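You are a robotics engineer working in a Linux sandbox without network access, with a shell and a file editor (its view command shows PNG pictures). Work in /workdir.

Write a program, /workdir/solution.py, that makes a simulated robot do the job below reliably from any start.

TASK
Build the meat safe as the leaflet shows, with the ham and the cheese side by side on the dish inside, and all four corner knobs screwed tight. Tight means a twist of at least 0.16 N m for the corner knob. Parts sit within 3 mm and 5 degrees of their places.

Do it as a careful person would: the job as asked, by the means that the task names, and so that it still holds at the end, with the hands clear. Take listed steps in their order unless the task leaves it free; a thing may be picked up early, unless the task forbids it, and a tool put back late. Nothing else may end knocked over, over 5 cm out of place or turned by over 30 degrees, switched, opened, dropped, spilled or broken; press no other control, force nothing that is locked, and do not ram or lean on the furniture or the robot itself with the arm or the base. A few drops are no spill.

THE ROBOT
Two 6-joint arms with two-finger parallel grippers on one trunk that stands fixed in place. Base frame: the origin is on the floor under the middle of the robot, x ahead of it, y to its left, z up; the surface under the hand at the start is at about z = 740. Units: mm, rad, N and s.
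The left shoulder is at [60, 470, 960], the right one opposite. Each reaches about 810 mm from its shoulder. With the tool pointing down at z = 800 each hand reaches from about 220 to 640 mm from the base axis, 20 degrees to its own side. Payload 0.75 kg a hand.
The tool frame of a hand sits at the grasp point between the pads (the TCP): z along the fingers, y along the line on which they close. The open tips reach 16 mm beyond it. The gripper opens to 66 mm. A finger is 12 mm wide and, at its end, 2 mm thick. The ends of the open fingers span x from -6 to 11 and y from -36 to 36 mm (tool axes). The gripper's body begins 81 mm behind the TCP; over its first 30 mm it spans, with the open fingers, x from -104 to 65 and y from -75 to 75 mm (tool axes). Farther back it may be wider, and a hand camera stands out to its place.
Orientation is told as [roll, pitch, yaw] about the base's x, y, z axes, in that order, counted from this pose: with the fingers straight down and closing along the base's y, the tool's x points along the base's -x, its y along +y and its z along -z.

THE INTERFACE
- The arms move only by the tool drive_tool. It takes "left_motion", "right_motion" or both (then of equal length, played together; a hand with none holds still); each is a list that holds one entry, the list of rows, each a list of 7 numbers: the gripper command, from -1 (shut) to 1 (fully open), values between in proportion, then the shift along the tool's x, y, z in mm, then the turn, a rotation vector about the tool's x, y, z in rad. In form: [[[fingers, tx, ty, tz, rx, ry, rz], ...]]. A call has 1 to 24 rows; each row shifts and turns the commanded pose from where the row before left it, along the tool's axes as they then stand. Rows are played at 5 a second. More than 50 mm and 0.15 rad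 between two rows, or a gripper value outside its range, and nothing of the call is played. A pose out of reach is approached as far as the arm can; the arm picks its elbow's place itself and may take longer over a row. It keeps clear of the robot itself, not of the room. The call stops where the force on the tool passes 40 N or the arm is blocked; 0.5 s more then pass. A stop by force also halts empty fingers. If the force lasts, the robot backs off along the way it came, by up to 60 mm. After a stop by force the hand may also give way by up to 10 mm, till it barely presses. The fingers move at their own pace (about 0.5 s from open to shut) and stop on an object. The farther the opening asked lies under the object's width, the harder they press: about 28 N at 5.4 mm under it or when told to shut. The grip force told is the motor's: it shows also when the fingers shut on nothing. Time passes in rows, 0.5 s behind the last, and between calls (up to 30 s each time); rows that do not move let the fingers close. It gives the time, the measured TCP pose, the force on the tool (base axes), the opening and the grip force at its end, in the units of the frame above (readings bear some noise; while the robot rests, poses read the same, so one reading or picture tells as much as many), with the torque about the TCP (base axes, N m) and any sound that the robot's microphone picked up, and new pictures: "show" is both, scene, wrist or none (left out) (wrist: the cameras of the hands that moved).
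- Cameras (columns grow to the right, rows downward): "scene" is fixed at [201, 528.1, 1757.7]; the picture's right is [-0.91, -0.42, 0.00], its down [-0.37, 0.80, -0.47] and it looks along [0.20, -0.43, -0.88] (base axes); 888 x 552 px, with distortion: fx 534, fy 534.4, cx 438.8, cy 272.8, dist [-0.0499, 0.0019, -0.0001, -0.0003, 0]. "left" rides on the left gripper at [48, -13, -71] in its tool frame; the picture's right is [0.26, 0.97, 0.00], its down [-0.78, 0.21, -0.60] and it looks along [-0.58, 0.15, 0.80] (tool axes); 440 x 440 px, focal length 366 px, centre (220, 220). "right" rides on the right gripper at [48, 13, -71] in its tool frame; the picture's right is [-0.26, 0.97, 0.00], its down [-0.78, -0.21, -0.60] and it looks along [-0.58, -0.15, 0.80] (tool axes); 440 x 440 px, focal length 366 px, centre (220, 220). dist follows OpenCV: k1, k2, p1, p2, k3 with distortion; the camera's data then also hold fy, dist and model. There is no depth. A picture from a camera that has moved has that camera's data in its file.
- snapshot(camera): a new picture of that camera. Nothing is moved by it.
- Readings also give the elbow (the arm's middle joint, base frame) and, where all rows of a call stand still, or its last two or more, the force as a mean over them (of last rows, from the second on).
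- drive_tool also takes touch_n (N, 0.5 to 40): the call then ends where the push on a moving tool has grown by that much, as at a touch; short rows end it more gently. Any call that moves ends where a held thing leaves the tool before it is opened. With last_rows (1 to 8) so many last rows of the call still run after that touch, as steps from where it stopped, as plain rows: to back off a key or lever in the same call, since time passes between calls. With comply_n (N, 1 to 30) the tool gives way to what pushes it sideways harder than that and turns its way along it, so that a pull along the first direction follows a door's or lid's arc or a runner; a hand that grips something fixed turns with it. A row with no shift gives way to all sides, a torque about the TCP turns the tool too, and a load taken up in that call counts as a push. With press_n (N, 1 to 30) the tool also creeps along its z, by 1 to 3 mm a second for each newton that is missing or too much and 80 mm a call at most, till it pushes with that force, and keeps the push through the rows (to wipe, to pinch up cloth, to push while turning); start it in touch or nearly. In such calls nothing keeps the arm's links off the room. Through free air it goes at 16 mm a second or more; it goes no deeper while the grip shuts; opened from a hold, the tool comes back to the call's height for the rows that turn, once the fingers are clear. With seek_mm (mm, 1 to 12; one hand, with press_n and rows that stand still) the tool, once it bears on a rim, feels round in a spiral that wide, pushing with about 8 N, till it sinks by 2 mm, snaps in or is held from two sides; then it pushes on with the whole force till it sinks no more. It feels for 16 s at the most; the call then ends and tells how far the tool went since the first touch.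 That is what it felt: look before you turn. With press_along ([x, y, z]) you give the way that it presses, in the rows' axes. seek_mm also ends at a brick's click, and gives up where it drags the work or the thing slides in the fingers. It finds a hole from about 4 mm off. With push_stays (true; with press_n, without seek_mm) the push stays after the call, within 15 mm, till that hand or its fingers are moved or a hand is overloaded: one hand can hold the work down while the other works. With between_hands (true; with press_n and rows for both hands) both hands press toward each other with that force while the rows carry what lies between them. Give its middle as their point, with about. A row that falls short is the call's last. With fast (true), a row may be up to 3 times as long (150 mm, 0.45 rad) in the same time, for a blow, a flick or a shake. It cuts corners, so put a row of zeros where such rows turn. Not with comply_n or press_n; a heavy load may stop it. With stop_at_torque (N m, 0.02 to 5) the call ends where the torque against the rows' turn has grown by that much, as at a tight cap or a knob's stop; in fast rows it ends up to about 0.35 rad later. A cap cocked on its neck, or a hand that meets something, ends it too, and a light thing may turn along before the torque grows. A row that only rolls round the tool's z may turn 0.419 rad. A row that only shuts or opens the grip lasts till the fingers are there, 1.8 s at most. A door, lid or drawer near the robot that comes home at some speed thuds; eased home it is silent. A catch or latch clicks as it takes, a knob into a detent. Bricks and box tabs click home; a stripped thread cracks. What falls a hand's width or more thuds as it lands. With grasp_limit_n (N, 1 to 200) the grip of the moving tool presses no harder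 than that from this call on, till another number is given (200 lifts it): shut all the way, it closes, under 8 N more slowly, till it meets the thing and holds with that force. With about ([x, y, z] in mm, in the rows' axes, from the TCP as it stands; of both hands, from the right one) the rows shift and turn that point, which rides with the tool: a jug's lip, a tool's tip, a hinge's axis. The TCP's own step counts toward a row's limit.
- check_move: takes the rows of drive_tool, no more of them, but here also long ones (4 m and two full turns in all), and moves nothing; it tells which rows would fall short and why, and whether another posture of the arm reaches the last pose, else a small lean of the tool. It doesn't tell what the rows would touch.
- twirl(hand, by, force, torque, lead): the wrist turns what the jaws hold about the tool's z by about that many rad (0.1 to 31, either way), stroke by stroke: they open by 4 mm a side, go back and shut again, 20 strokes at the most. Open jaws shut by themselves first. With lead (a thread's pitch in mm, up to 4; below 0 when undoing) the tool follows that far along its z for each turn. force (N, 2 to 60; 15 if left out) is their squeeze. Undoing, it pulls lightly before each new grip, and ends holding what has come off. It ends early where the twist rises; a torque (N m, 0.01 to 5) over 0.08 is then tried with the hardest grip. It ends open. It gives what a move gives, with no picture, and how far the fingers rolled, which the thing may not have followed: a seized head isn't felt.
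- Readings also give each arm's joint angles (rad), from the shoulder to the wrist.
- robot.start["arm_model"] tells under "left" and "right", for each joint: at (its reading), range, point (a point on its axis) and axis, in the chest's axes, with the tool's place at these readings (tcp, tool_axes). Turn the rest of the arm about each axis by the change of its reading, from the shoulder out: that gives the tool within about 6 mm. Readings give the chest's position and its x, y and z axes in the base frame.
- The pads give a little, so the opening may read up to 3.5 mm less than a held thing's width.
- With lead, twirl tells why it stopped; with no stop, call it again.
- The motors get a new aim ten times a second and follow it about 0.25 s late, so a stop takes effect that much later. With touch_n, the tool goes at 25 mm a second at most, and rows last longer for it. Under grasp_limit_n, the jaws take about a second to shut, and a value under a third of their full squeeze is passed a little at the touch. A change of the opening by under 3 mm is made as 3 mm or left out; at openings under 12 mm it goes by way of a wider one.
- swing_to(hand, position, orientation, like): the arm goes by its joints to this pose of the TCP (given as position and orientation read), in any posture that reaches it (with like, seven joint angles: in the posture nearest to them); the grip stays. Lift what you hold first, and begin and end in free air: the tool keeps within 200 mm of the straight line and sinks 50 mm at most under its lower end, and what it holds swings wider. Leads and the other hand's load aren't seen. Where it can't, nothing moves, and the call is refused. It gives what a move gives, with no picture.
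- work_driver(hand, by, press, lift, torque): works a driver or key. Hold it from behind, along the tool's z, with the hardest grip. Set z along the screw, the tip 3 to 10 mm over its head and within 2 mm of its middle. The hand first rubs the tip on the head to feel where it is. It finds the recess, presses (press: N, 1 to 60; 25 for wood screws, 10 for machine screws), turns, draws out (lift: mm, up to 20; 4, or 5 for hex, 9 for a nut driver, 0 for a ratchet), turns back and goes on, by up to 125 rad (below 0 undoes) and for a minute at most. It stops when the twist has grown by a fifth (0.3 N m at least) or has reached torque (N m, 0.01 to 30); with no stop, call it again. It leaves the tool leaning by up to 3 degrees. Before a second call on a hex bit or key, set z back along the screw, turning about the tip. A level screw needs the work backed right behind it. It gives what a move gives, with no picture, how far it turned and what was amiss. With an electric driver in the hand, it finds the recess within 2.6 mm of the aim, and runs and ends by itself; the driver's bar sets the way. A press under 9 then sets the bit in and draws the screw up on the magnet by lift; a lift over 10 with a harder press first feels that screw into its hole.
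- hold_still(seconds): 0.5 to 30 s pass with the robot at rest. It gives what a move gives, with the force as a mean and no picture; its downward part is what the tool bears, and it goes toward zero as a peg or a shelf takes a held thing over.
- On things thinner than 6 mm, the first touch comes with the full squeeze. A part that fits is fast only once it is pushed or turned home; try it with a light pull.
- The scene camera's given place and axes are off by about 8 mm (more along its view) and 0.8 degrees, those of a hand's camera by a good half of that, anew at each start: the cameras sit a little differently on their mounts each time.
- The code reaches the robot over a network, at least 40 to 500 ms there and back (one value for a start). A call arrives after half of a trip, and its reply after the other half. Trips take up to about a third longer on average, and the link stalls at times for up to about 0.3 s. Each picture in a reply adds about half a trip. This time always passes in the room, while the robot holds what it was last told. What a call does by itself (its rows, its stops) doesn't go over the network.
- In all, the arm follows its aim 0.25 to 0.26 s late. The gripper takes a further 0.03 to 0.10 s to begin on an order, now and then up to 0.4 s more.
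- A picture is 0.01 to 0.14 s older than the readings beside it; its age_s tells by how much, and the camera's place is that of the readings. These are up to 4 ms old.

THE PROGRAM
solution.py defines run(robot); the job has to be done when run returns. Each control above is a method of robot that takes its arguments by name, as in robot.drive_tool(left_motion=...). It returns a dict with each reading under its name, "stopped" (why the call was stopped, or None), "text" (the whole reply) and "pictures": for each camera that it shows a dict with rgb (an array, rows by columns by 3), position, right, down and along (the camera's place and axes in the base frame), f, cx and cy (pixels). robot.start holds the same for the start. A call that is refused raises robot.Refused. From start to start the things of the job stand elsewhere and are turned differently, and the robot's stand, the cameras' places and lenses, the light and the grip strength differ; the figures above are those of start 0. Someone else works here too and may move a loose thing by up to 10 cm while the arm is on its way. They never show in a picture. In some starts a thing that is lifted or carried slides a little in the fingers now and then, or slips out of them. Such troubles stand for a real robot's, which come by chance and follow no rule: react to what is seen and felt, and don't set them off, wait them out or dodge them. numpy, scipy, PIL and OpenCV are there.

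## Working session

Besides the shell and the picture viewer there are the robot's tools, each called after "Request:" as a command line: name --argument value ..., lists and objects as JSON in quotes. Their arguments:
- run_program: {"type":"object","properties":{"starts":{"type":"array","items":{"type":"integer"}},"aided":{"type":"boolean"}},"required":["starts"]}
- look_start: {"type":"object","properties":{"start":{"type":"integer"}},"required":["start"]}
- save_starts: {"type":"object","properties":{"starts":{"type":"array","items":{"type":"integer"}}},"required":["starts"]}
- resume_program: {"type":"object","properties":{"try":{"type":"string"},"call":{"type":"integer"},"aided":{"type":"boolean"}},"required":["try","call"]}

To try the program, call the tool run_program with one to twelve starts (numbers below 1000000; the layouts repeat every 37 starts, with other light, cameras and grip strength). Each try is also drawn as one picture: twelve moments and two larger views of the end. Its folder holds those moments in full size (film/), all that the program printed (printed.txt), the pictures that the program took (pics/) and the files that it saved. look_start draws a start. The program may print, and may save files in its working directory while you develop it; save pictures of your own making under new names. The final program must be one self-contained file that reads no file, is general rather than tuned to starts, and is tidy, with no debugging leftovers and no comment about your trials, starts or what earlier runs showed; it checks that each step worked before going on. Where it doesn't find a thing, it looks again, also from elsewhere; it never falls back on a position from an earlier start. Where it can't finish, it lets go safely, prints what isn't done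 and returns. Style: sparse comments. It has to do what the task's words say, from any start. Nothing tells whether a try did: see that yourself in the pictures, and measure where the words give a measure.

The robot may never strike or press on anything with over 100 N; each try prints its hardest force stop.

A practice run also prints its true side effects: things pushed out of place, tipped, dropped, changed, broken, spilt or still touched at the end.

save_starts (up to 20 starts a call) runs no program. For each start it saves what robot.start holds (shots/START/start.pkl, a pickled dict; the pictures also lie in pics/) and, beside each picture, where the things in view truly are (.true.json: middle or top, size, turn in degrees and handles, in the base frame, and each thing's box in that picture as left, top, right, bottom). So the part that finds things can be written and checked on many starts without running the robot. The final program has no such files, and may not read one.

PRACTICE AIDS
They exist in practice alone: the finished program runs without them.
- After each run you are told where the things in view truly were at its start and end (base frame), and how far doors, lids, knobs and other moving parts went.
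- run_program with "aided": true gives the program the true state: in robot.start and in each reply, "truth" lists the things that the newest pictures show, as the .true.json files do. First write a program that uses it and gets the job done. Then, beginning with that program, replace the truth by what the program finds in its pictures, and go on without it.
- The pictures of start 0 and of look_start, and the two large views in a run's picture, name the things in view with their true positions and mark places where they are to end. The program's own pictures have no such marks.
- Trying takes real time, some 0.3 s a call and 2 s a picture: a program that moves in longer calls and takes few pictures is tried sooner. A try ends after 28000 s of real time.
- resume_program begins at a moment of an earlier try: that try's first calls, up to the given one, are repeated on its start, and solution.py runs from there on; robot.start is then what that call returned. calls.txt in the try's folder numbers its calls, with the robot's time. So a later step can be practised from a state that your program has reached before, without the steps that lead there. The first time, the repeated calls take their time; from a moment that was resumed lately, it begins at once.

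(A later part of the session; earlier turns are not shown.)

```bash
cd /workdir; cat src/40_parts.py src/50_calib.py src/60_rig.py
```

```text
# ---------------------------------------------------------------- the parts

WOOD = (0.0, 1.5, -1.5)
GREEN = (-1.6, 1.6, 0.0)
RED = (1.5, -1.5, 0.0)
YELLOW = (0.5, 0.7, -1.2)
STEEL = (-0.6, 0.0, 1.0)
WHITE = (0.1, 0.3, 0.6)
BASE_TOP = 28.6
RECESS = 3.0
POST_HEIGHT = 124.0
TENON = 14.0
STUD = 24.0
BOARD = 12.0
THREAD = 5.9
PITCH = 1.0
TIGHT = 0.16
KNOB_GRIP = 22.0
RACK_TOP = 22.0
CORNERS = np.array([(97.0, 72.0), (-97.0, 72.0), (-97.0, -72.0), (97.0, -72.0)])
QUARTERS = np.arange(4) * np.pi / 2
LEANS = (0, 0.15, -0.15, 0.28, -0.28, 0.38, -0.38)
ALL_ROUND = np.arange(16) * np.pi / 8
POST_ROW = (-90, -30, 30, 90)
PANEL_ROW = (-72, -24, 24, 72)
STUD_BODY = turned((2.9, POST_HEIGHT), (2.9, POST_HEIGHT + STUD - 1), (2.0, POST_HEIGHT + STUD))


def slab(half_x, half_y, low, high, x=0.0, y=0.0):
    return (x - half_x, y - half_y, low), (x + half_x, y + half_y, high)


def walls(half_x, half_y, width, low, high):
    return [slab(half_x, width / 2, low, high, y=side * (half_y - width / 2)) for side in (-1, 1)] + \
           [slab(width / 2, half_y, low, high, x=side * (half_x - width / 2)) for side in (-1, 1)]


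def along_walls(half_x, half_y, z, corner):
    """Places to take a tray or frame by a side; the middle of a long side is best."""
    offsets = lambda half: np.linspace(corner - half, half - corner, 5)
    return [((d, side * half_y, z), yaw, (d / 35) ** 2) for yaw in QUARTERS[::2] for side in (-1, 1) for d in offsets(half_x)] + \
           [((side * half_x, d, z), yaw, 1 + (d / 35) ** 2) for yaw in QUARTERS[1::2] for side in (-1, 1) for d in offsets(half_y)]


def all_round(z):
    """Places to take a round thing: across its middle, or with the fingertips if it lies far off."""
    return [(rot_z(yaw) @ (-short, 0, z + short / 2), yaw, short / 4) for yaw in np.arange(32) * np.pi / 16 for short in (0, 7)]


def level(outline, z):
    return np.c_[outline, np.full(len(outline), z)]


def base_shape():
    """Origin: middle of the top face, x along its length."""
    s = Shape(WOOD, boxes(slab(115, 90, -BASE_TOP, -RECESS), *walls(115, 90, 38, -BASE_TOP, 0)), top=BRIGHT)
    s.rim(rectangle(115, 90), 0, step=6, trim=8)
    for x, y in CORNERS:
        s.rim(rectangle(8.25, 8.25, x, y)[::-1], 0, step=3, trim=1.5)
    return s


def frame_shape():
    """Origin: middle of the top face."""
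    s = Shape(WOOD, boxes(*walls(115, 90, 37.3, -BOARD, 0)), top=BRIGHT)
    s.rim(rectangle(115, 90), 0, step=6, trim=8)
    s.rim(rectangle(77.7, 52.7)[::-1], 0, step=6, trim=3)
    for x, y in CORNERS:
        s.rim(circle(3.8, 8, x, y)[::-1], 0, trim=0)
    s.tips = level(CORNERS, -BOARD)
    s.hold(37.3, 56, along_walls(96.3, 71.3, 7, 40))
    return s


def post_shape():
    """Origin: middle of the shoulder above the tenon; the grooves face +x and +y."""
    tenon = slab(7.5, 7.5, -TENON, 0)
    core = [((*low, 0), (*high, POST_HEIGHT)) for low, high in
            (((-13, -13), (6, 6)), ((-13, -13), (13, -4)), ((-13, -13), (-4, 13)), ((4, 4), (13, 13)))]
    s = Shape(WOOD, boxes(tenon, slab(13, 13, 0, POST_HEIGHT), slab(3, 3, POST_HEIGHT, POST_HEIGHT + STUD)),
              boxes(tenon, *core, slab(2.2, 2.2, POST_HEIGHT + 1, POST_HEIGHT + STUD - 1)), top=BRIGHT)
    section = np.array([(13, -13), (13, -4), (6, -4), (6, 4), (13, 4), (13, 13),
                        (4, 13), (4, 6), (-4, 6), (-4, 13), (-13, 13), (-13, -13)], float)
    s.rim(section, POST_HEIGHT, crease=0, step=2.5)
    s.rim(section, 0, facing=-1, crease=-1, step=2.5)
    s.uprights(section, 1, POST_HEIGHT - 1)
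    s.rim(rectangle(7.5, 7.5), -TENON, facing=-1, crease=-1, step=2.5, trim=2)
    s.uprights(rectangle(7.5, 7.5), 2 - TENON, 0, step=2.5)
    s.hull(STUD_BODY, STEEL, 20)
    s.tips = level(rectangle(8.5, 8.5), -TENON)
    s.hold(26, 44, [((0, 0, z), yaw, (106 - z) / 100) for z in (106, 90) for yaw in QUARTERS], rise=TENON + 25)
    return s


def panel_shape(half, border=15.0):
    """Origin: middle of the lower edge, x along it."""
    bars = [slab(half, 3, z, z + border) for z in (0, POST_HEIGHT - border)] + \
           [slab(border / 2, 3, 0, POST_HEIGHT, x=side * (half - border / 2)) for side in (-1, 1)]
    s = Shape(GREEN, boxes(slab(half, 3, 0, POST_HEIGHT)), boxes(*bars), pure=True)
    s.rim(rectangle(half, 3), POST_HEIGHT, crease=0, step=5)
    s.rim(rectangle(half, 3), 0, facing=-1, crease=-1, step=5)
    s.uprights(rectangle(half, 3), 1, POST_HEIGHT - 1, crease=-1)
    s.tips = level(rectangle(half, 4), 0)
    s.hold(6, 26, [((x, 0, POST_HEIGHT - 6), yaw, (x / 45) ** 2) for x in np.arange(-4, 5) * 13.0 if abs(x) < half - 24
                   for yaw in QUARTERS[::2]], rise=40)
    return s


def lid_shape():
    """Origin: middle of the underside of its flange."""
    s = Shape(GREEN, boxes(slab(83, 58, 0, 8), slab(77, 52, -6, 0), slab(11, 11, 8, 32)), pure=True)
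    s.rim(rectangle(83, 58), 8, crease=-1, step=5, trim=5)
    s.rim(rectangle(83, 58), 0, facing=-1, crease=-1, step=5, trim=5)
    for x in (-39.8, 39.8):
        s.rim(rectangle(27.8, 43, x)[::-1], 8, crease=-1, step=6, trim=3)
    s.tips = level(rectangle(77, 52), -6)
    s.hold(22, 46, all_round(28.5), core=slice(0, 2))
    return s


def dish_shape():
    """Origin: middle of the foot."""
    s = Shape(WHITE, boxes(slab(72, 47, 0, 3), *walls(75, 50, 3, 0, 18)), boxes(slab(71, 46, 0, 17)))
    s.rim(rectangle(75, 49.7), 17, crease=-1, trim=13)
    s.rim(rectangle(74, 49), 0.5, facing=-1, crease=-1, trim=13)
    s.tips = level(rectangle(70, 45), 0)
    s.hold(3, 20, along_walls(73.5, 48.5, 23, 26), leans=LEANS)
    return s


def round_shape(tint, pure, *profile):
    """Origin: middle of the foot."""
    radius, height = np.max(profile, axis=0)
    s = Shape(tint, boxes(slab(radius, radius, 0, height)), boxes(slab(0.6 * radius, 0.6 * radius, 1, height - 1)), pure)
    s.hull(turned(*profile), tint)
    s.tips = level(circle(0.7 * radius, 4), 0)
    s.round = True
    return s


def cheese_shape():
    s = round_shape(YELLOW, True, (24.8, 0), (26.5, 3), (26.5, 31), (23.4, 36))
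    s.hold(53, 66, all_round(27), force=5, core=slice(0))
    return s


def knob_shape():
    s = round_shape(WHITE, False, (12, 0), (12.2, 17), (8, 21))
    s.hold(24.5, 42, [((0, 0, KNOB_GRIP), yaw, 0) for yaw in ALL_ROUND], tilts=[0], core=slice(0))
    s.wobble = 0.05
    return s


def ham_shape():
    """Origin: middle of the foot, y along its length, the fat toward +x."""
    s = Shape(RED, boxes(slab(25, 37, 0, 35)), boxes(slab(15, 26, 2, 33)), pure=True)
    body = np.array([(a * (x - inset), b * (y - inset), z) for inset, z in ((2.5, 0), (0, 5), (0, 33), (2.5, 38))
                     for a in (-1, 1) for b in (-1, 1) for x, y in ((24.5, 32), (20.5, 36))])
    s.hull(body, np.where(body[:, :1] > 0, np.where(np.abs(body[:, 1:2]) < 33, BRIGHT, 0), RED))
    s.line((15.5, -31, 38), (15.5, 31, 38), UP, (0.2, 0, -1), -1)
    s.tips = level(rectangle(22, 34), 0)
    s.hold(50, 66, [((0, y, z), yaw, abs(y) / 8 + (z - 29) / 4) for y, z in ((0, 29), (-10, 29), (10, 29), (-20, 33), (20, 33))
                    for yaw in QUARTERS[1::2]], force=5, leans=LEANS, skews=(0, 0.2, -0.2))
    return s


def rack_shape(half_x, half_y, height):
    """Origin: middle of the foot."""
    s = Shape(WOOD, boxes(slab(half_x, half_y, 0, height)), top=BRIGHT)
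    s.rim(rectangle(half_x, half_y), height, trim=6)
    return s


def post_row_shape():
    """The post rack with the studs of its four posts, which stand out better than wood on wood."""
    s = rack_shape(115, 25, RACK_TOP)
    for x in POST_ROW:
        s.hull(STUD_BODY + (x, 0, RACK_TOP), STEEL, 16)
        s.opaque = np.concatenate([s.opaque, boxes(slab(13, 13, RACK_TOP, RACK_TOP + POST_HEIGHT - 1, x))])
    return s


# ---------------------------------------------------------------- self-calibration

ERROR_SIZE = np.array([0.015, 0.01, 0.01, 0.06, 0.015, 0.08, 4, 4, 4, 0.006, 0.006, 0.006, 5, 5, 1.5, 0.006, 0.006])


def sighting(view, base):
    """The base's pose as the camera sees it, and the weights that this measurement deserves."""
    seen = Thing("base", base.shape, base.T.copy())
    free = Freedom([seen], (20, 20, 20, 0.1, 0.1, 0.1))
    share = fit([view], [free], [], WIDE, camera=(0,) * 6)[0]
    if share < 0.72 or seen.found < 70:
        return None
    floor = np.diag(np.array([0.15, 0.15, 0.15, 7e-4, 7e-4, 5e-4]) ** 2)
    return view.arm, view.q, inv(view.T) @ seen.T, np.linalg.cholesky(inv(free.covariance + floor)).T


def solve_calibration(arms, base, sightings):
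    """Finds the errors of both arms and the base's place that best explain all sightings."""
    def residuals(v):
        for k, arm in enumerate(arms):
            arm.calibrate(v[17 * k:17 * k + 17] * ERROR_SIZE)
        base.T = flat(v[-3], v[-2], TABLE + BASE_TOP, v[-1] / 100)
        out = [weights @ untwist(inv(base.T) @ arm.tool(q) @ arm.mount @ seen) for arm, q, seen, weights in sightings]
        out = np.array(out)
        size = norm(out, axis=1, keepdims=True)
        return np.r_[(out / (1 + (size / 5) ** 2) ** 0.25).ravel(), v[:-3]]

    start = np.r_[np.concatenate([arm.errors / ERROR_SIZE for arm in arms]), base.T[:2, 3], 100 * yaw_of(base.T)]
    result = least_squares(residuals, start, max_nfev=25)
    return norm(residuals(result.x)[:6 * len(sightings)].reshape(-1, 6), axis=1)


def aimed(arm, target, distance, yaw, tilt, roll=0.0, row=-0.2):
    """A tool pose whose camera sees target from distance, row above or below the picture's middle."""
    T = hand((0, 0, 0), yaw, tilt, roll)
    C = T @ arm.mount
    return pose(target - C[:3, 3] - C[:3, :3] @ (0, row, 1) * distance / np.hypot(1, row), T[:3, :3])


def calibration_poses(arm, base, count, obstacles):
    """Views of the base from postures as unlike each other as the arm can take."""
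    rng = np.random.default_rng(1)
    options = []
    for _ in range(2000):
        T = aimed(arm, base.T[:3, 3], rng.uniform(290, 400), rng.uniform(-2.6, 2.6), rng.uniform(-0.7, 0.55),
                  rng.uniform(-0.4, 0.4))
        q = arm.joints(T, 0.2)
        if q is not None and (T @ arm.mount)[2, 2] < -0.62 and gap(arm.body(q), obstacles) > 45:
            options.append(q)
    if len(options) < count:
        raise Failed(f"the {arm.side} arm cannot look at the base")
    options = np.array(options)
    spread = options * (1.5, 0.7, 0.7, 1.2, 1.5, 0.7)
    chosen = [int(norm(spread - spread.mean(0), axis=1).argmin())]
    while len(chosen) < count:
        chosen.append(int(norm(spread[:, None] - spread[chosen], axis=2).min(1).argmax()))
    return sorted(options[chosen], key=lambda q: q[5])


# ---------------------------------------------------------------- moving about and looking

FURNITURE = boxes(((-400, -1500, 500), (1500, 1500, TABLE)), ((-400, -250, 500), (110, 250, 1800)))
ROOM = 22.0


class Rig:
    """Both arms among the things on the table."""

    def __init__(self, robot):
        self.robot = robot
        self.left, self.right = self.arms = [Arm(self, side) for side in ("left", "right")]
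        self.world = []
        self.keep_out = boxes()
        self.rng = np.random.default_rng(0)

    def call(self, control, **arguments):
        reply = getattr(self.robot, control)(**arguments)
        for arm in self.arms:
            if arm.side + "_position" in reply:
                arm.read(reply)
                if arm.held:
                    arm.held.T = arm.tool() @ arm.held.grip
        return reply

    def other(self, arm):
        return self.right if arm is self.left else self.left

    def look(self, arm):
        for _ in range(3):
            before = arm.tool()
            picture = self.call("snapshot", camera=arm.side)["pictures"][arm.side]
            if norm(untwist(inv(before) @ arm.tool()) * (1, 1, 1, 200, 200, 200)) < 0.5:
                break
        return View(picture, arm)

    def scenery(self, *skip):
        return np.concatenate([FURNITURE, self.keep_out, solid(t for t in self.world if t not in skip)])

    def obstacles(self, arm, *skip):
        return np.concatenate([self.scenery(arm.held, *skip), self.other(arm).body(), self.other(arm).reserved])

    def route(self, arm, goal, least=ROOM):
        """Joint angles, row by row, of a free way to the joint angles goal; None if none is found."""
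        obstacles = self.obstacles(arm)
        load = moved(arm.held.grip, arm.held.shape.solid) if arm.held else None
        ends = [(arm.tool(q)[:3, 3], gap(arm.body(q, load=load), obstacles)) for q in (arm.q, goal)]

        def leg(a, b, wanted):
            length = np.abs(b - a) @ (450, 500, 450, 170, 220, 90) + 1e-6
            way, t, room = [], 0.0, gap(arm.body(a, load=load), obstacles)
            while t < 1:
                t = min(1.0, t + min(np.clip(room, 14, 36 if arm.held else 55) / length, 0.13 / (np.abs(b - a).max() + 1e-6)))
                way.append(a + (b - a) * t)
                room = gap(arm.body(way[-1], load=load), obstacles)
                here = arm.tool(way[-1])[:3, 3]
                if room < min([wanted] + [start - 1 + 0.15 * max(0, norm(here - place) - 25) for place, start in ends]):
                    return None
            return way

        def above(q, height):
            found = arm.joints(raised(arm.tool(q), height))
            return q - (0, height / 500, 0, 0, 0, 0) if found is None else found

        def detours():
            yield []
            for height in (50, 100, 170):
                yield from ([above(arm.q, height)], [above(goal, height)], [above(arm.q, height), above(goal, height)])
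            for _ in range(100):
                vias = [above(arm.q + (goal - arm.q) * t, self.rng.uniform(0, 200)) for t in np.sort(self.rng.random(2))]
                yield [np.clip(q + self.rng.normal(size=6) * (0.2, 0.2, 0.15, 0.2, 0.2, 0.3), LOW, HIGH) for q in vias]

        for wanted in (ROOM, least):
            for vias in detours():
                way = [arm.q]
                for stop in vias + [goal]:
                    part = leg(way[-1], stop, wanted)
                    if part is None:
                        break
                    way += part
                else:
                    return way[1:]
            if wanted == least:
                return None

    def travel(self, arm, goal, rest=1):
        way = self.route(arm, goal, ROOM / 2)
        if way is None:
            raise Failed(f"the {arm.side} arm finds no free way")
        arm.sync()
        arm.follow(way, rest)

    def park(self, arm):
        side = np.sign(arm.shoulder[1])
        goal = arm.joints(hand((290, 430 * side, 1090), -0.2 * side))
        if np.abs(goal - arm.q).max() > 0.1:
            self.travel(arm, goal, rest=0)

    def viewpoints(self, arms, points, distance, slope, taken):
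        """Arms and joint angles from which the points show, seen at about this slope and unlike the views taken."""
        target, options = points.mean(0), []
        seen = np.array([(v.T[:3, 3] - target) / norm(v.T[:3, 3] - target) for v in taken]).reshape(-1, 3)
        for arm, far, yaw, tilt, roll in itertools.product(arms, (1, 1.3, 1.7, 2.2, 2.8), np.arange(16) * np.pi / 8,
                                                           (-0.6, -0.3, 0, 0.25, 0.5, 0.75), (-0.45, 0, 0.45)):
            T = aimed(arm, target, distance * far, yaw, tilt, roll)
            q = arm.joints(T, 0.1)
            if q is not None:
                eye = apply(T, arm.mount[:3, 3])
                sight = (eye - target) / norm(eye - target)
                alike = np.clip(np.abs(seen @ sight).max(initial=0) - 0.6, 0, 1) / 0.4
                cost = 2 * (far - 1) + 2 * abs(np.arcsin(sight[2]) - slope) + 3 * alike ** 2 + 0.2 * np.abs(q - arm.q).sum()
                options.append((cost, arm, q, eye))
        options.sort(key=lambda o: o[0])
        covers = {arm: np.concatenate([opaque(self.world), self.other(arm).body()]) for arm in arms}
        obstacles = {arm: self.obstacles(arm) for arm in arms}
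        ranked = []
        for cost, arm, q, eye in options:
            if len(ranked) >= 4 and cost > ranked[3][0]:
                break
            if gap(arm.body(q, OPEN), obstacles[arm]) > ROOM + 3:
                ranked.append((cost + 6 * hidden(points, eye, covers[arm]).mean(), arm, q))
                ranked.sort(key=lambda o: o[0])
        return [(arm, q) for _, arm, q in ranked[:4]]

    def observe(self, arms, points, distance, slope=1.0, count=1, taken=()):
        """Takes count pictures of the points from different sides."""
        views = []
        for _ in range(count):
            for arm, q in self.viewpoints(arms, np.atleast_2d(points), distance, slope, list(taken) + views):
                way = self.route(arm, q)
                if way:
                    arm.sync()
                    arm.opening = OPEN
                    arm.follow(way, rest=1)
                    views.append(self.look(arm))
                    break
        return views
```

```bash
cd /workdir; cat src/70_survey.py src/75_plan.py
```

```text
# ---------------------------------------------------------------- finding the parts

def surface(things):
    """A few points just above the things, to aim at."""
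    B = solid(things)
    return B[:, :, 3] + np.outer(np.abs(B[:, 2, :3]) * B[:, :, 4] @ np.ones(3) + 2, UP)


def match(views, things, centre, half, yaws, step, world, riders=()):
    """Puts the things, as one body, where the views show them best; gives the share of their edges found there."""
    body = list(things) + list(riders)
    start = [shifted(t.T, np.r_[centre[:2] - np.mean([t.T[:2, 3] for t in things], axis=0), 0]) for t in body]
    middle = pose(np.mean([T[:3, 3] for T in start[:len(things)]], axis=0))
    others = [t for t in world if t not in body]
    best = 0.0, [t.T for t in body]
    for t, T in zip(body, start):
        t.T = T
    for motion in scan(views, things, middle, half, yaws, step, 5):
        for t, T in zip(body, start):
            t.T = motion @ T
        share = np.mean(fit(views, [resting(body, 10, 0.2, motion @ middle)], others, WIDE, LOOSE, riders)[:len(things)])
        if share > best[0] and gap(solid(body), solid(others)) > -12:
            best = share, [t.T for t in body]
    for t, T in zip(body, best[1]):
        t.T = T
    return best[0]


class Bench(Rig):
    """Knows where the parts are."""

    def __init__(self, robot):
        super().__init__(robot)
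        post, knob = post_shape(), knob_shape()
        self.base = Thing("base", base_shape(), flat(400, 0, TABLE + BASE_TOP, np.pi / 2))
        self.dish, self.ham, self.cheese = (Thing(name, shape(), flat(0, 0, TABLE)) for name, shape in
                                            (("dish", dish_shape), ("ham", ham_shape), ("cheese", cheese_shape)))
        self.post_rack = Thing("post rack", post_row_shape(), flat(0, 0, TABLE))
        self.posts = [Thing("post", post, flat(x, 0, TABLE + RACK_TOP), self.post_rack) for x in POST_ROW]
        self.panel_rack = Thing("panel rack", rack_shape(55, 94, 25), flat(0, 0, TABLE))
        self.panels = [Thing("panel", shape, flat(0, y, TABLE + 8), self.panel_rack)
                       for y, shape in zip(PANEL_ROW, [panel_shape(65), panel_shape(90)] * 2)]
        self.frame = Thing("top frame", frame_shape(), flat(0, 0, TABLE + BOARD))
        self.knobs = [Thing("knob", knob, flat(0, 0, TABLE)) for _ in range(4)]
        self.lid = Thing("lid", lid_shape(), flat(0, 0, TABLE + 6))

    def free_arms(self):
        return [arm for arm in self.arms if not arm.held]

    def group(self, support):
        return [support] + [t for t in self.world if t.on is support]

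    def find_base(self):
        self.keep_out = boxes(((150, -900, TABLE), (900, 900, 915)), ((700, -900, TABLE), (900, 900, 1100)))
        for spot in ((400, 0), (400, 150), (400, -150), (500, 0), (300, 0)):
            arm = self.left if spot[1] >= 0 else self.right
            for view in self.observe([arm], (*spot, TABLE + BASE_TOP), 430, 1.3):
                best = 0.75, None
                middle = pose((*spot, TABLE + BASE_TOP))
                for motion in scan([view], [Thing("base", self.base.shape, middle)], middle, 200, rad(np.arange(0, 180, 4)), 8, 6):
                    trial = Thing("base", self.base.shape, motion @ middle)
                    share = fit([view], [resting([trial], 10, 0.1)], [], WIDE, (15, 15, 15, 0.05, 0.05, 0.05))[0]
                    if share > best[0] and trial.found > 100:
                        best = share, trial.T
                if best[1] is not None:
                    self.base.T = flat(*best[1][:3, 3], np.pi / 2 + wrap(yaw_of(best[1]) - np.pi / 2, np.pi))
                    return
            self.park(arm)
        raise Failed("the base is not to be seen")

    def calibrate(self):
        """The readings are some degrees off: learns by how much from pictures of the base."""
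        x, y = self.base.T[:2, 3]
        self.keep_out = boxes(((150, y + 110, TABLE), (900, 900, 915)), ((150, -900, TABLE), (900, 900, 800)),
                              ((x + 300, -900, TABLE), (900, 900, 1050)))
        sightings = []
        for arm in self.arms:
            self.park(self.other(arm))
            for q in calibration_poses(arm, self.base, 10, self.obstacles(arm)):
                self.travel(arm, q, rest=2)
                view = self.look(arm)
                trial = Thing("base", self.base.shape, self.base.T)
                known = sum(s[0] is arm for s in sightings)
                for motion in scan([view], [trial], trial.T, 90 if known < 3 else 30, rad(np.arange(-12, 13, 3)), 5):
                    seen = sighting(view, Thing("base", trial.shape, motion @ trial.T))
                    if seen:
                        sightings.append(seen)
                        solve_calibration(self.arms, self.base, sightings)
                        break
            if sum(s[0] is arm for s in sightings) < 6:
                raise Failed(f"the {arm.side} camera does not make out the base")
        misses = solve_calibration(self.arms, self.base, sightings)
        solve_calibration(self.arms, self.base, [s for s, miss in zip(sightings, misses) if miss < max(5, 2.5 * np.median(misses))])
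        self.world.append(self.base)
        self.misses = misses

    def find(self, things, spot, half, yaws, step, distance, views=None, riders=(), arms=None):
        """Searches round spot till the things are made out in two pictures, one of which shows all of them."""
        views, start = [] if views is None else views, [t.T for t in [*things, *riders]]
        height, checks = surface(things)[:, 2].mean(), 0
        offsets = [(0, 0), (0, 0), (0, -1), (0, 1), (-1, 0), (1, 0), (0, 0)]
        while offsets:
            for thing, T in zip([*things, *riders], start):
                thing.T = T
            share = len(views) > 1 and match(views[-5:], things, np.array(spot), half, yaws, step, self.world, riders)
            note('   find', things[0].name, len(views), round(share, 2), show(things[0].T))
            if share > 0.6:
                points = np.vstack([apply(t.T, t.shape.seen_from(apply(inv(t.T), views[-1].T[:3, 3]))[:, :3]) for t in things])
                if checks == 2 or any(view.shows(view.project(points)[0]).mean() > 0.97 for view in views[-5:]):
                    self.world += [t for t in things if t not in self.world]
                    return views
                aim, checks = (points.min(0) + points.max(0)) / 2, checks + 1
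            else:
                aim = np.r_[np.add(spot, np.multiply(offsets.pop(0), half) * 0.7), height]
            arm = min(arms or self.free_arms(), key=lambda a: norm(a.shoulder - aim))
            if norm(self.other(arm).tool()[:2, 3] - aim[:2]) < 330 and not self.other(arm).held and not arms:
                self.park(self.other(arm))
            views += self.observe([arm], aim, distance * (1 + 0.2 * checks), 1.1, taken=views[-1:])
        for thing, T in zip([*things, *riders], start):
            thing.T = T
        raise Failed(f"the {things[0].name} is not to be seen")

    def survey(self):
        for arm in self.arms:
            arm.swing(arm.joints(hand((290, 430 * np.sign(arm.shoulder[1]), 1090))))
        self.find_base()
        self.calibrate()
        near = lambda x, y: self.base.T[:2, 3] + (x, y)
        turns = lambda whole, step: rad(np.arange(0, whole, step))
        self.find([self.frame], near(0, -290), 120, turns(180, 4), 8, 400)
        views = None
        for knob in self.knobs:
            views = self.find([knob], near(10, -440), (230, 200), [0], 4, 380, views)
        self.find([self.lid], near(280, -410), 190, turns(180, 6), 8, 380)
        views = self.find([self.cheese], near(210, -200), 200, [0], 6, 380)
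        self.find([self.ham], near(200, -150), 200, turns(360, 20), 7, 350, views)
        self.find([self.dish], near(200, 50), 150, turns(180, 6), 8, 350)
        views = self.find([self.post_rack], near(80, 190), (150, 110), turns(180, 4), 5, 300)
        self.post_rack.shape = rack_shape(115, 25, RACK_TOP)
        for post, x in zip(self.posts, POST_ROW):
            post.T = self.post_rack.T @ flat(x, 0, RACK_TOP)
        self.world += self.posts
        self.find(self.panels + [self.panel_rack], near(40, 340), 170, turns(360, 6), 8, 330)
        views += self.observe([self.left], surface(self.posts), 230, 1.0, 2, views)
        for post in self.posts:
            self.orient(post, views)
        self.keep_out = moved(pose((*near(305, 0), TABLE), rot_y(-np.pi / 4)), boxes(((0, -215, -200), (400, 215, 0))))

    def orient(self, post, views):
        """Finds which way the post's grooves face."""
        start, tried = post.T, []
        for turn in QUARTERS:
            post.T = start @ flat(0, 0, 0, turn)
            tried.append((fit(views, [resting([post], 2, 0.03)], self.world, FINE, LOOSE)[0], post.T))
        post.T = max(tried, key=lambda t: t[0])[1]
        note('orient', np.round([t[0] for t in tried], 2))


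# ---------------------------------------------------------------- choosing grasps

BACK = pose((0, 0, -60))
DETOUR_COST = 3.0
HOVER = 18.0
Plan = collections.namedtuple("Plan", "cost thing arm grasp seat second meeting", defaults=[None] * 6)


class Seat:
    """A place on a support, with a fit that begins depth above it. It follows the posts that guide the part, if any."""

    def __init__(self, support, place, depth=0.0, guides=()):
        self.support, self.place, self.depth, self.guides = support, place, depth, guides

    def goal(self):
        T = self.support.T
        if self.guides:
            tops = apply(inv(T), [apply(post.T, (0, 0, POST_HEIGHT)) for post in self.guides])[:, :2]
            homes = CORNERS[norm(tops[:, None] - CORNERS, axis=2).argmin(1)]
            turn = np.angle(np.vdot((homes - homes.mean(0)) @ (1, 1j), (tops - tops.mean(0)) @ (1, 1j)))
            T = T @ flat(*tops.mean(0), 0, turn) @ flat(*-homes.mean(0), 0)
        return T @ self.place


def strain(arm, shape, tool, rise, opening, obstacles):
    """How awkward it is to come to this grasp from behind and to raise it; infinite where it can't be done."""
    cost, postures = 0.0, []
    for T in (raised(tool, rise), tool, tool @ BACK):
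        postures.append(arm.joints(T, 0.06))
        if postures[-1] is None or np.abs(postures[-1] - postures[0]).max() > 1.1:
            return np.inf
    for q, width in zip(postures, (shape.width, opening, opening)):
        body = arm.body(q, width)
        room = gap(body[:6], obstacles, 25)
        tips = gap(body[6:], obstacles, 8) if room >= 5 else 0
        if tips < 0.3:
            return np.inf
        limits = np.minimum(q - LOW, HIGH - q)[2:]
        cost = max(cost, (25 - room) / 15 + (8 - tips) / 10 + 2 * np.clip(0.45 - limits, 0, 1).sum())
    return cost


def hands_apart(shape, first, second):
    if norm(first[:3, 3] - second[:3, 3]) < 30 or first[:3, 2] @ second[:3, 2] > 0.8:
        return False
    body = np.concatenate([GRIPPER, fingers(shape.opening)])
    return all(gap(moved(first @ a, body), moved(second @ b, body), 6) > 5
               for a, b in ((np.eye(4), np.eye(4)), (BACK, np.eye(4)), (np.eye(4), BACK)))


def meeting_place(shape, giver, first, taker, second, obstacles):
    """Where in mid-air a part can change hands, and at what cost."""
    best = np.inf, None
    for x, y, z, yaw in itertools.product((340, 400, 280), (0, 70, -70), (880, 950), ALL_ROUND):
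        T, cost = flat(x, y, z, yaw), abs(y) / 200 + abs(x - 340) / 200 + (z - 880) / 200
        q = giver.joints(T @ first, 0.2) if cost < best[0] else None
        p = taker.joints(T @ second, 0.2) if q is not None else None
        if p is not None and gap(moved(T, shape.solid), obstacles) > ROOM:
            if gap(giver.body(q)[:1], taker.body(p)) > 30 and gap(giver.body(q), taker.body(p)[:1]) > 30:
                cost += sum(strain(arm, shape, T @ G, 0, shape.opening, obstacles) for arm, G in ((giver, first), (taker, second)))
                best = min(best, (cost, T), key=lambda b: b[0])
    return best


def best_plan(rig, thing, seats, limit=np.inf, handover=False):
    """The easiest way to bring the thing to one of the seats, by one hand or from hand to hand."""
    shape, obstacles = thing.shape, rig.scenery(thing)
    best, picks, goals = Plan(limit), [], {seat: seat.goal() for seat in seats}
    options = [(arm, Grasp(0.0, inv(thing.grip), None)) for arm in rig.arms if arm.held is thing] or \
              [(arm, grasp) for grasp in shape.grasps for arm in rig.free_arms()]

    def placing(arm, grasp, seat):
        return strain(arm, shape, goals[seat] @ grasp.pose, seat.depth + HOVER, shape.width + 8, obstacles)

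    for arm, grasp in options:
        cost = grasp.cost
        if cost < best.cost and arm.held is not thing:
            cost += strain(arm, shape, thing.T @ grasp.entry, shape.rise, shape.opening, obstacles)
        if cost < best.cost:
            picks.append((cost, arm, grasp))
            plans = [Plan(cost + placing(arm, grasp, seat), thing, arm, grasp, seat) for seat in seats]
            best = min([best] + plans, key=lambda p: p.cost)
    if not handover or not picks:
        return best
    spare = best.cost - DETOUR_COST - min(p[0] for p in picks)
    places = [(grasp.cost + placing(arm, grasp, seat), arm, grasp, seat) for grasp in shape.grasps if grasp.cost < spare
              for arm in rig.free_arms() if any(p[1] is not arm for p in picks) for seat in seats]
    pairs = [Plan(a + b + DETOUR_COST, thing, giver, first, seat, second) for a, giver, first in picks
             for b, taker, second, seat in places if taker is not giver and a + b + DETOUR_COST < best.cost]
    pairs = (p for p in sorted(pairs, key=lambda p: p.cost) if p.cost < best.cost and hands_apart(shape, p.grasp.pose, p.second.pose))
    for pair in itertools.islice(pairs, 25):
        cost, T = meeting_place(shape, pair.arm, pair.grasp.pose, rig.other(pair.arm), pair.second.pose, obstacles)
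        best = min(best, pair._replace(cost=pair.cost + cost / 2, meeting=T), key=lambda p: p.cost)
    return best


def choose(rig, things, seats, stopovers=(), handover=False):
    """The best plan for any of the things; it may end at a stopover from where the rest is easy."""
    best = Plan(np.inf)
    for thing in things:
        best = min(best, best_plan(rig, thing, seats, best.cost, handover), key=lambda p: p.cost)
    for stop, thing in itertools.product(stopovers, things):
        if best.cost > DETOUR_COST:
            first = best_plan(rig, thing, [stop], best.cost - DETOUR_COST)
            if first.arm:
                ghost = Thing(thing.name, thing.shape, stop.goal())
                rig.world[rig.world.index(thing)] = ghost
                holders = [(arm, arm.held) for arm in rig.arms]
                first.arm.held = None
                rest = best_plan(rig, ghost, seats, best.cost - DETOUR_COST - first.cost)
                rig.world[rig.world.index(ghost)] = thing
                for arm, held in holders:
                    arm.held = held
                if rest.arm:
                    best = first._replace(cost=first.cost + rest.cost + DETOUR_COST)
    return best
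```

```bash
cd /workdir; cat src/80_handle.py
```

```text
# ---------------------------------------------------------------- taking and putting

class Again(Failed):
    """A step went wrong in a way that another go may mend."""


def misfit(thing, goal):
    """How far the thing's foot is from its place: across, upward (mm) and by its turn (rad)."""
    off = untwist(inv(goal) @ thing.T)
    turn = lean_of(inv(goal) @ thing.T) if thing.shape.round else norm(off[3:])
    return norm(off[:2]), (apply(thing.T, thing.shape.tips) - apply(goal, thing.shape.tips))[:, 2].max(), turn


class Hands(Bench):
    """Takes parts, passes them from hand to hand and sets them in place."""

    def reach(self, arm, T):
        q = arm.joints(T, -0.02)
        if q is None:
            raise Again(f"the {arm.side} arm cannot reach {T[:3, 3].round()}")
        return q

    def go(self, arm, T):
        """Brings the tool to T, with the idle hand out of its way."""
        other, q = self.other(arm), self.reach(arm, T)
        if not other.held and (gap(arm.body(q), other.body(), 110) < 110 or self.route(arm, q) is None):
            self.park(other)
        self.travel(arm, q)

    def creep(self, arm, T, step=4.0, free=True):
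        """Comes to T in short closed-loop steps."""
        start = arm.tool()
        count = int(norm(untwist(inv(start) @ T) * (1, 1, 1, 100, 100, 100)) / step) + 1
        for k in range(1, count + 1):
            arm.follow([self.reach(arm, blend(start, T, k / count))], free=free)

    def refind(self, thing, views):
        """Refines the place of a thing that stands free, if the newest view still shows it there."""
        before = thing.T
        share = fit(views[-1:], [resting([thing], 3, 0.04, height=0.7)], self.world, WIDE)[0]
        gone, thing.T = share < 0.42 and thing.shown >= 12, before
        note(f'   refind {thing.name} {[v.index for v in views]} share {share:.2f} of {thing.shown}', end=' ')
        if gone:
            raise Again(f"the {thing.name} is not where it was")
        fit(views, [resting([thing], 3, 0.04, height=0.7)], self.world, WIDE)
        note('moved', deg(inv(before) @ thing.T))

    def study(self, views, thing, sigma, frame, starts, seat=None):
        """Fits the thing from several starts, together with its seat's support; gives the share of its edges found."""
        group = [t for t in self.group(seat.support) if t is not thing] if seat else []
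        riders = [t for t in group[1:] if t not in self.posts + [self.frame]]
        first, best = {t: t.T for t in [thing] + group}, (-1.0, None)
        for start in starts:
            for t in first:
                t.T = first[t]
            thing.T = frame @ twist(start) @ inv(frame) @ thing.T
            freedoms = [Freedom([thing], sigma, frame)]
            if seat:
                freedoms += [resting(group, 1.5, 0.01, height=0.1)]
                freedoms += [Freedom([post], (0.4, 0.4, 0.1, 0.003, 0.003, 0.015)) for post in seat.guides]
            share = fit(views, freedoms, self.world, WIDE, FAIR if seat else STEADY, riders)[0]
            if share > best[0] + 0.02:
                best = share, {t: t.T for t in first}
            if share > 0.82:
                break
        for t, T in (best[1] if best[0] > 0.4 else first).items():
            t.T = T
        note(f'   study {thing.name} {[v.index for v in views]} share {best[0]:.2f} of {thing.shown} moved', deg(inv(frame) @ thing.T @ inv(first[thing]) @ frame), *[f'{t.name} {t.found}/{t.shown} {deg(inv(first[t]) @ t.T)[[0, 1, 5]]}' for t in group[:1] + list(seat.guides if seat else [])])
        return best[0]

    def measure(self, arm, views, seat=None):
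        """Finds how the held thing lies in the fingers."""
        slides = [(x, 0, z, 0, turn, 0) for x, z, turn in ((0, 0, 0), (0, 4, 0), (0, 0, 0.05), (0, 0, -0.05), (4, 0, 0), (-4, 0, 0),
                                                          (0, 8, 0), (0, -4, 0), (0, 0, 0.12), (0, 0, -0.12))]
        sigma = np.array([4, 1.2, 4, 0.025, 0.06, 0.025]) * np.repeat([1, arm.held.shape.wobble], 3)
        share = self.study(views, arm.held, sigma, arm.tool(), [s for s in slides if abs(s[4]) <= 2 * sigma[4]], seat)
        arm.held.grip = inv(arm.tool()) @ arm.held.T
        return share

    def take_hold(self, arm, thing, grasp, entry):
        """Shuts the fingers on the thing, which squares itself to the pads."""
        shape = thing.shape
        arm.jaws(0, shape.force, rest=10 if shape.force < 8 else 6)
        note(f'   shut {arm.width:.1f} miss', deg(inv(thing.T @ entry) @ arm.tool()))
        if not max(shape.width - 4.5, 1.2) < arm.width < shape.width + 3:
            arm.jaws(shape.opening)
            arm.move(arm.tool() @ BACK, step=12)
            raise Again(f"the {thing.name} was not between the fingers")
        off = untwist(inv(thing.T @ entry) @ arm.tool()) * (1, 0, 1, 0, 1, 0)
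        thing.grip, thing.on = inv(grasp @ twist(off)), None
        arm.held = thing

    def pick(self, plan):
        arm, thing, entry = plan.arm, plan.thing, plan.grasp.entry
        arm.opening = thing.shape.opening
        self.go(arm, thing.T @ entry @ BACK)
        views = []
        for back in (34, 13):
            views.append(self.look(arm))
            self.refind(thing, views)
            arm.move(thing.T @ entry @ pose((0, 0, -back)), step=8)
        self.refind(thing, views + [self.look(arm)])
        self.creep(arm, thing.T @ entry)
        self.take_hold(arm, thing, plan.grasp.pose, entry)
        start = arm.tool()
        arm.move(raised(start, 16), step=4, free=False)
        arm.move(raised(start, thing.shape.rise), step=8)
        self.measure(arm, [self.look(arm)])

    def hand_over(self, plan):
        giver, taker, thing, second = plan.arm, self.other(plan.arm), plan.thing, plan.second.pose
        self.go(giver, plan.meeting @ inv(thing.grip))
        taker.opening = thing.shape.opening
        self.travel(taker, self.reach(taker, thing.T @ second @ BACK))
        views = [self.look(taker), self.look(giver)]
        self.measure(giver, views)
        taker.move(thing.T @ second @ pose((0, 0, -30)), step=10)
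        self.measure(giver, views + [self.look(taker)])
        taker.move(thing.T @ second @ pose((0, 0, -12)), step=6)
        self.creep(taker, thing.T @ second)
        self.take_hold(taker, thing, second, second)
        giver.held = None
        giver.jaws(thing.shape.opening, rest=4)
        giver.move(giver.tool() @ BACK, step=8, free=False)
        self.measure(taker, [self.look(taker), self.look(giver)])

    def lower(self, arm, goal, height, free=False):
        """One step to height above goal; gives how far above that the held thing stays, and its worst miss across."""
        thing = arm.held
        arm.follow([self.reach(arm, raised(goal, height) @ inv(thing.grip))], free=free)
        miss = apply(thing.T, thing.shape.tips) - apply(goal, thing.shape.tips)
        note(f'{height:.0f}:{miss[:, 2].mean() - height:+.1f}({norm(miss[:, :2], axis=1).max():.1f})', end=' ')
        return miss[:, 2].mean() - height, norm(miss[:, :2], axis=1).max()

    def insert(self, arm, goal, depth):
        """Lines the held thing up and lowers it into its fit; False where it comes to a stop short of its place."""
        self.lower(arm, goal, depth + 9, free=True)
        for step in range(9):
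            if self.lower(arm, goal, depth + max(4, 6 - step), free=True)[1] < 0.75 + 0.1 * step and step:
                break
        for height in (depth - 3.5, depth - 4.5) if depth > 5 else ():
            if height + self.lower(arm, goal, height)[0] < depth - 2:
                break
        else:
            if depth > 5:
                note(arm.force)
                return False
            height = 4
        while height > -2:
            height = max(-2, height - np.clip(height / 4, 4, 12))
            short = self.lower(arm, goal, height)[0]
            if short > 7:
                break
        note(arm.force)
        return height + short < 2.8

    def let_go(self, arm):
        thing, arm.held = arm.held, None
        arm.jaws(thing.shape.width + 10, rest=4)
        start = arm.tool()
        arm.move(start @ pose((0, 0, -20)), step=5, free=False)
        arm.move(start @ BACK, step=14)

    def sits(self, thing, seat, views):
        """Whether the views show the thing in its seat. A fit leaves it little play, so that is tried first."""
        believed, tight = thing.T, 0.0
        if seat.depth:
            thing.T = seat.goal()
            tight = self.study(views, thing, (0.7, 0.7, 0.3, 0.003, 0.003, 0.015), thing.T, [np.zeros(6)], seat)
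            believed, thing.T = thing.T, believed
        share = self.study(views, thing, np.array([2, 2, 2, 0.025, 0.025, 0.03]) * np.repeat([1, thing.shape.wobble], 3), thing.T, [np.zeros(6)], seat)
        if tight > max(share - 0.06, 0.4):
            thing.T, share = believed, tight
        across, up, turn = misfit(thing, seat.goal())
        note(f'   sits? across {across:.1f} up {up:.1f} turn {57 * turn:.1f}')
        return share > 0.4 and across < (4 if seat.depth else 2.6) and up < 2.4 and turn < rad(4)

    def put(self, arm, seat):
        """Sets the held thing into the seat while the other hand watches, and lets go once it is seen to sit."""
        thing, other, tips = arm.held, self.other(arm), arm.held.shape.tips
        hover = lambda: raised(seat.goal(), seat.depth + HOVER) @ inv(thing.grip)
        self.go(arm, hover())
        last = seat.goal() @ inv(thing.grip)
        arm.reserved = np.concatenate([arm.body(self.reach(arm, T), thing.shape.opening) for T in (last, last @ BACK)])
        watched = []
        for attempt in range(12):
            if attempt % 4 == 0:
                points = np.vstack([apply(thing.T, tips), apply(raised(seat.goal(), seat.depth + 1), tips)])
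                watched = self.observe([other], points, 170 + 0.6 * np.ptp(points, axis=0).max(), 0.6, 2, watched[-1:])
                self.measure(arm, watched + [self.look(arm)], seat)
            elif attempt % 2 == 0:
                self.measure(arm, [self.look(other), self.look(arm)], seat)
            search = rot_z(2.4 * attempt)[:, 0] * (attempt % 2) * min(0.25 * (attempt - 1), 1.6)
            note('   try', attempt, end=' ')
            if self.insert(arm, shifted(seat.goal(), search), seat.depth):
                down = self.sits(thing, seat, [self.look(other), self.look(arm)])
                thing.grip = inv(arm.tool()) @ thing.T
                if down:
                    break
            arm.move(raised(arm.tool(), seat.depth + 12 - misfit(thing, seat.goal())[1]), step=5, free=False)
        else:
            raise Again(f"the {thing.name} does not go in")
        self.let_go(arm)
        arm.reserved, thing.on = boxes(), seat.support
        return self.sits(thing, seat, [self.look(arm), self.look(other)])

    def withdraw(self, arm):
        """Brings a hand back into free air after a trouble, with its load if it still has it."""
        arm.reserved = boxes()
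        self.call("hold_still", seconds=0.5)
        if arm.held and abs(arm.width - arm.held.shape.width + 1) > min(4, arm.held.shape.width / 2):
            arm.held = None
        arm.sync()
        for way in (raised(arm.tool(), 25), arm.tool() @ pose((0, 0, -40)))[::1 if arm.held else -1]:
            if gap(arm.body(), self.obstacles(arm)) < 12 and arm.line(arm.q, way, 8):
                arm.move(way, step=8, free=False)
                break

    def locate(self, thing):
        """Searches for a thing that is not where it was."""
        turns = [0] if thing.shape.round else rad(np.arange(-60, 61, 6))
        self.find([thing], thing.T[:2, 3], 130, turns, 4 if thing in self.knobs else 6, 340)
        note('   located', thing.name, show(thing.T))

    def install(self, things, seats, stopovers=lambda: (), handover=False):
        """Brings one of the things to one of the seats, and tells which."""
        for _ in range(8):
            plan = choose(self, things, seats, stopovers(), handover)
            if not plan.arm:
                raise Failed(f"the {things[0].name} is out of reach")
            note('PLAN', plan.thing.name, plan.arm.side, round(plan.cost, 1), 'tilt', round(57 * np.arccos(-plan.grasp.pose[2, 2])), plan.grasp.pose[:3, 3], 'handover' if plan.second else '', 'stopover' * (plan.seat not in seats), 'call', CALLS[0])
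            things, arm = [plan.thing], plan.arm
            try:
                if not arm.held:
                    self.pick(plan)
                if plan.second:
                    self.hand_over(plan)
                    arm = self.other(arm)
                if self.put(arm, plan.seat) and plan.seat in seats:
                    return plan.thing
            except (Again, Stopped) as trouble:
                note('TROUBLE', trouble)
                for arm in self.arms:
                    self.withdraw(arm)
                if len(self.free_arms()) == 2:
                    self.locate(plan.thing)
        raise Failed(f"the {things[0].name} is not in its place")
```

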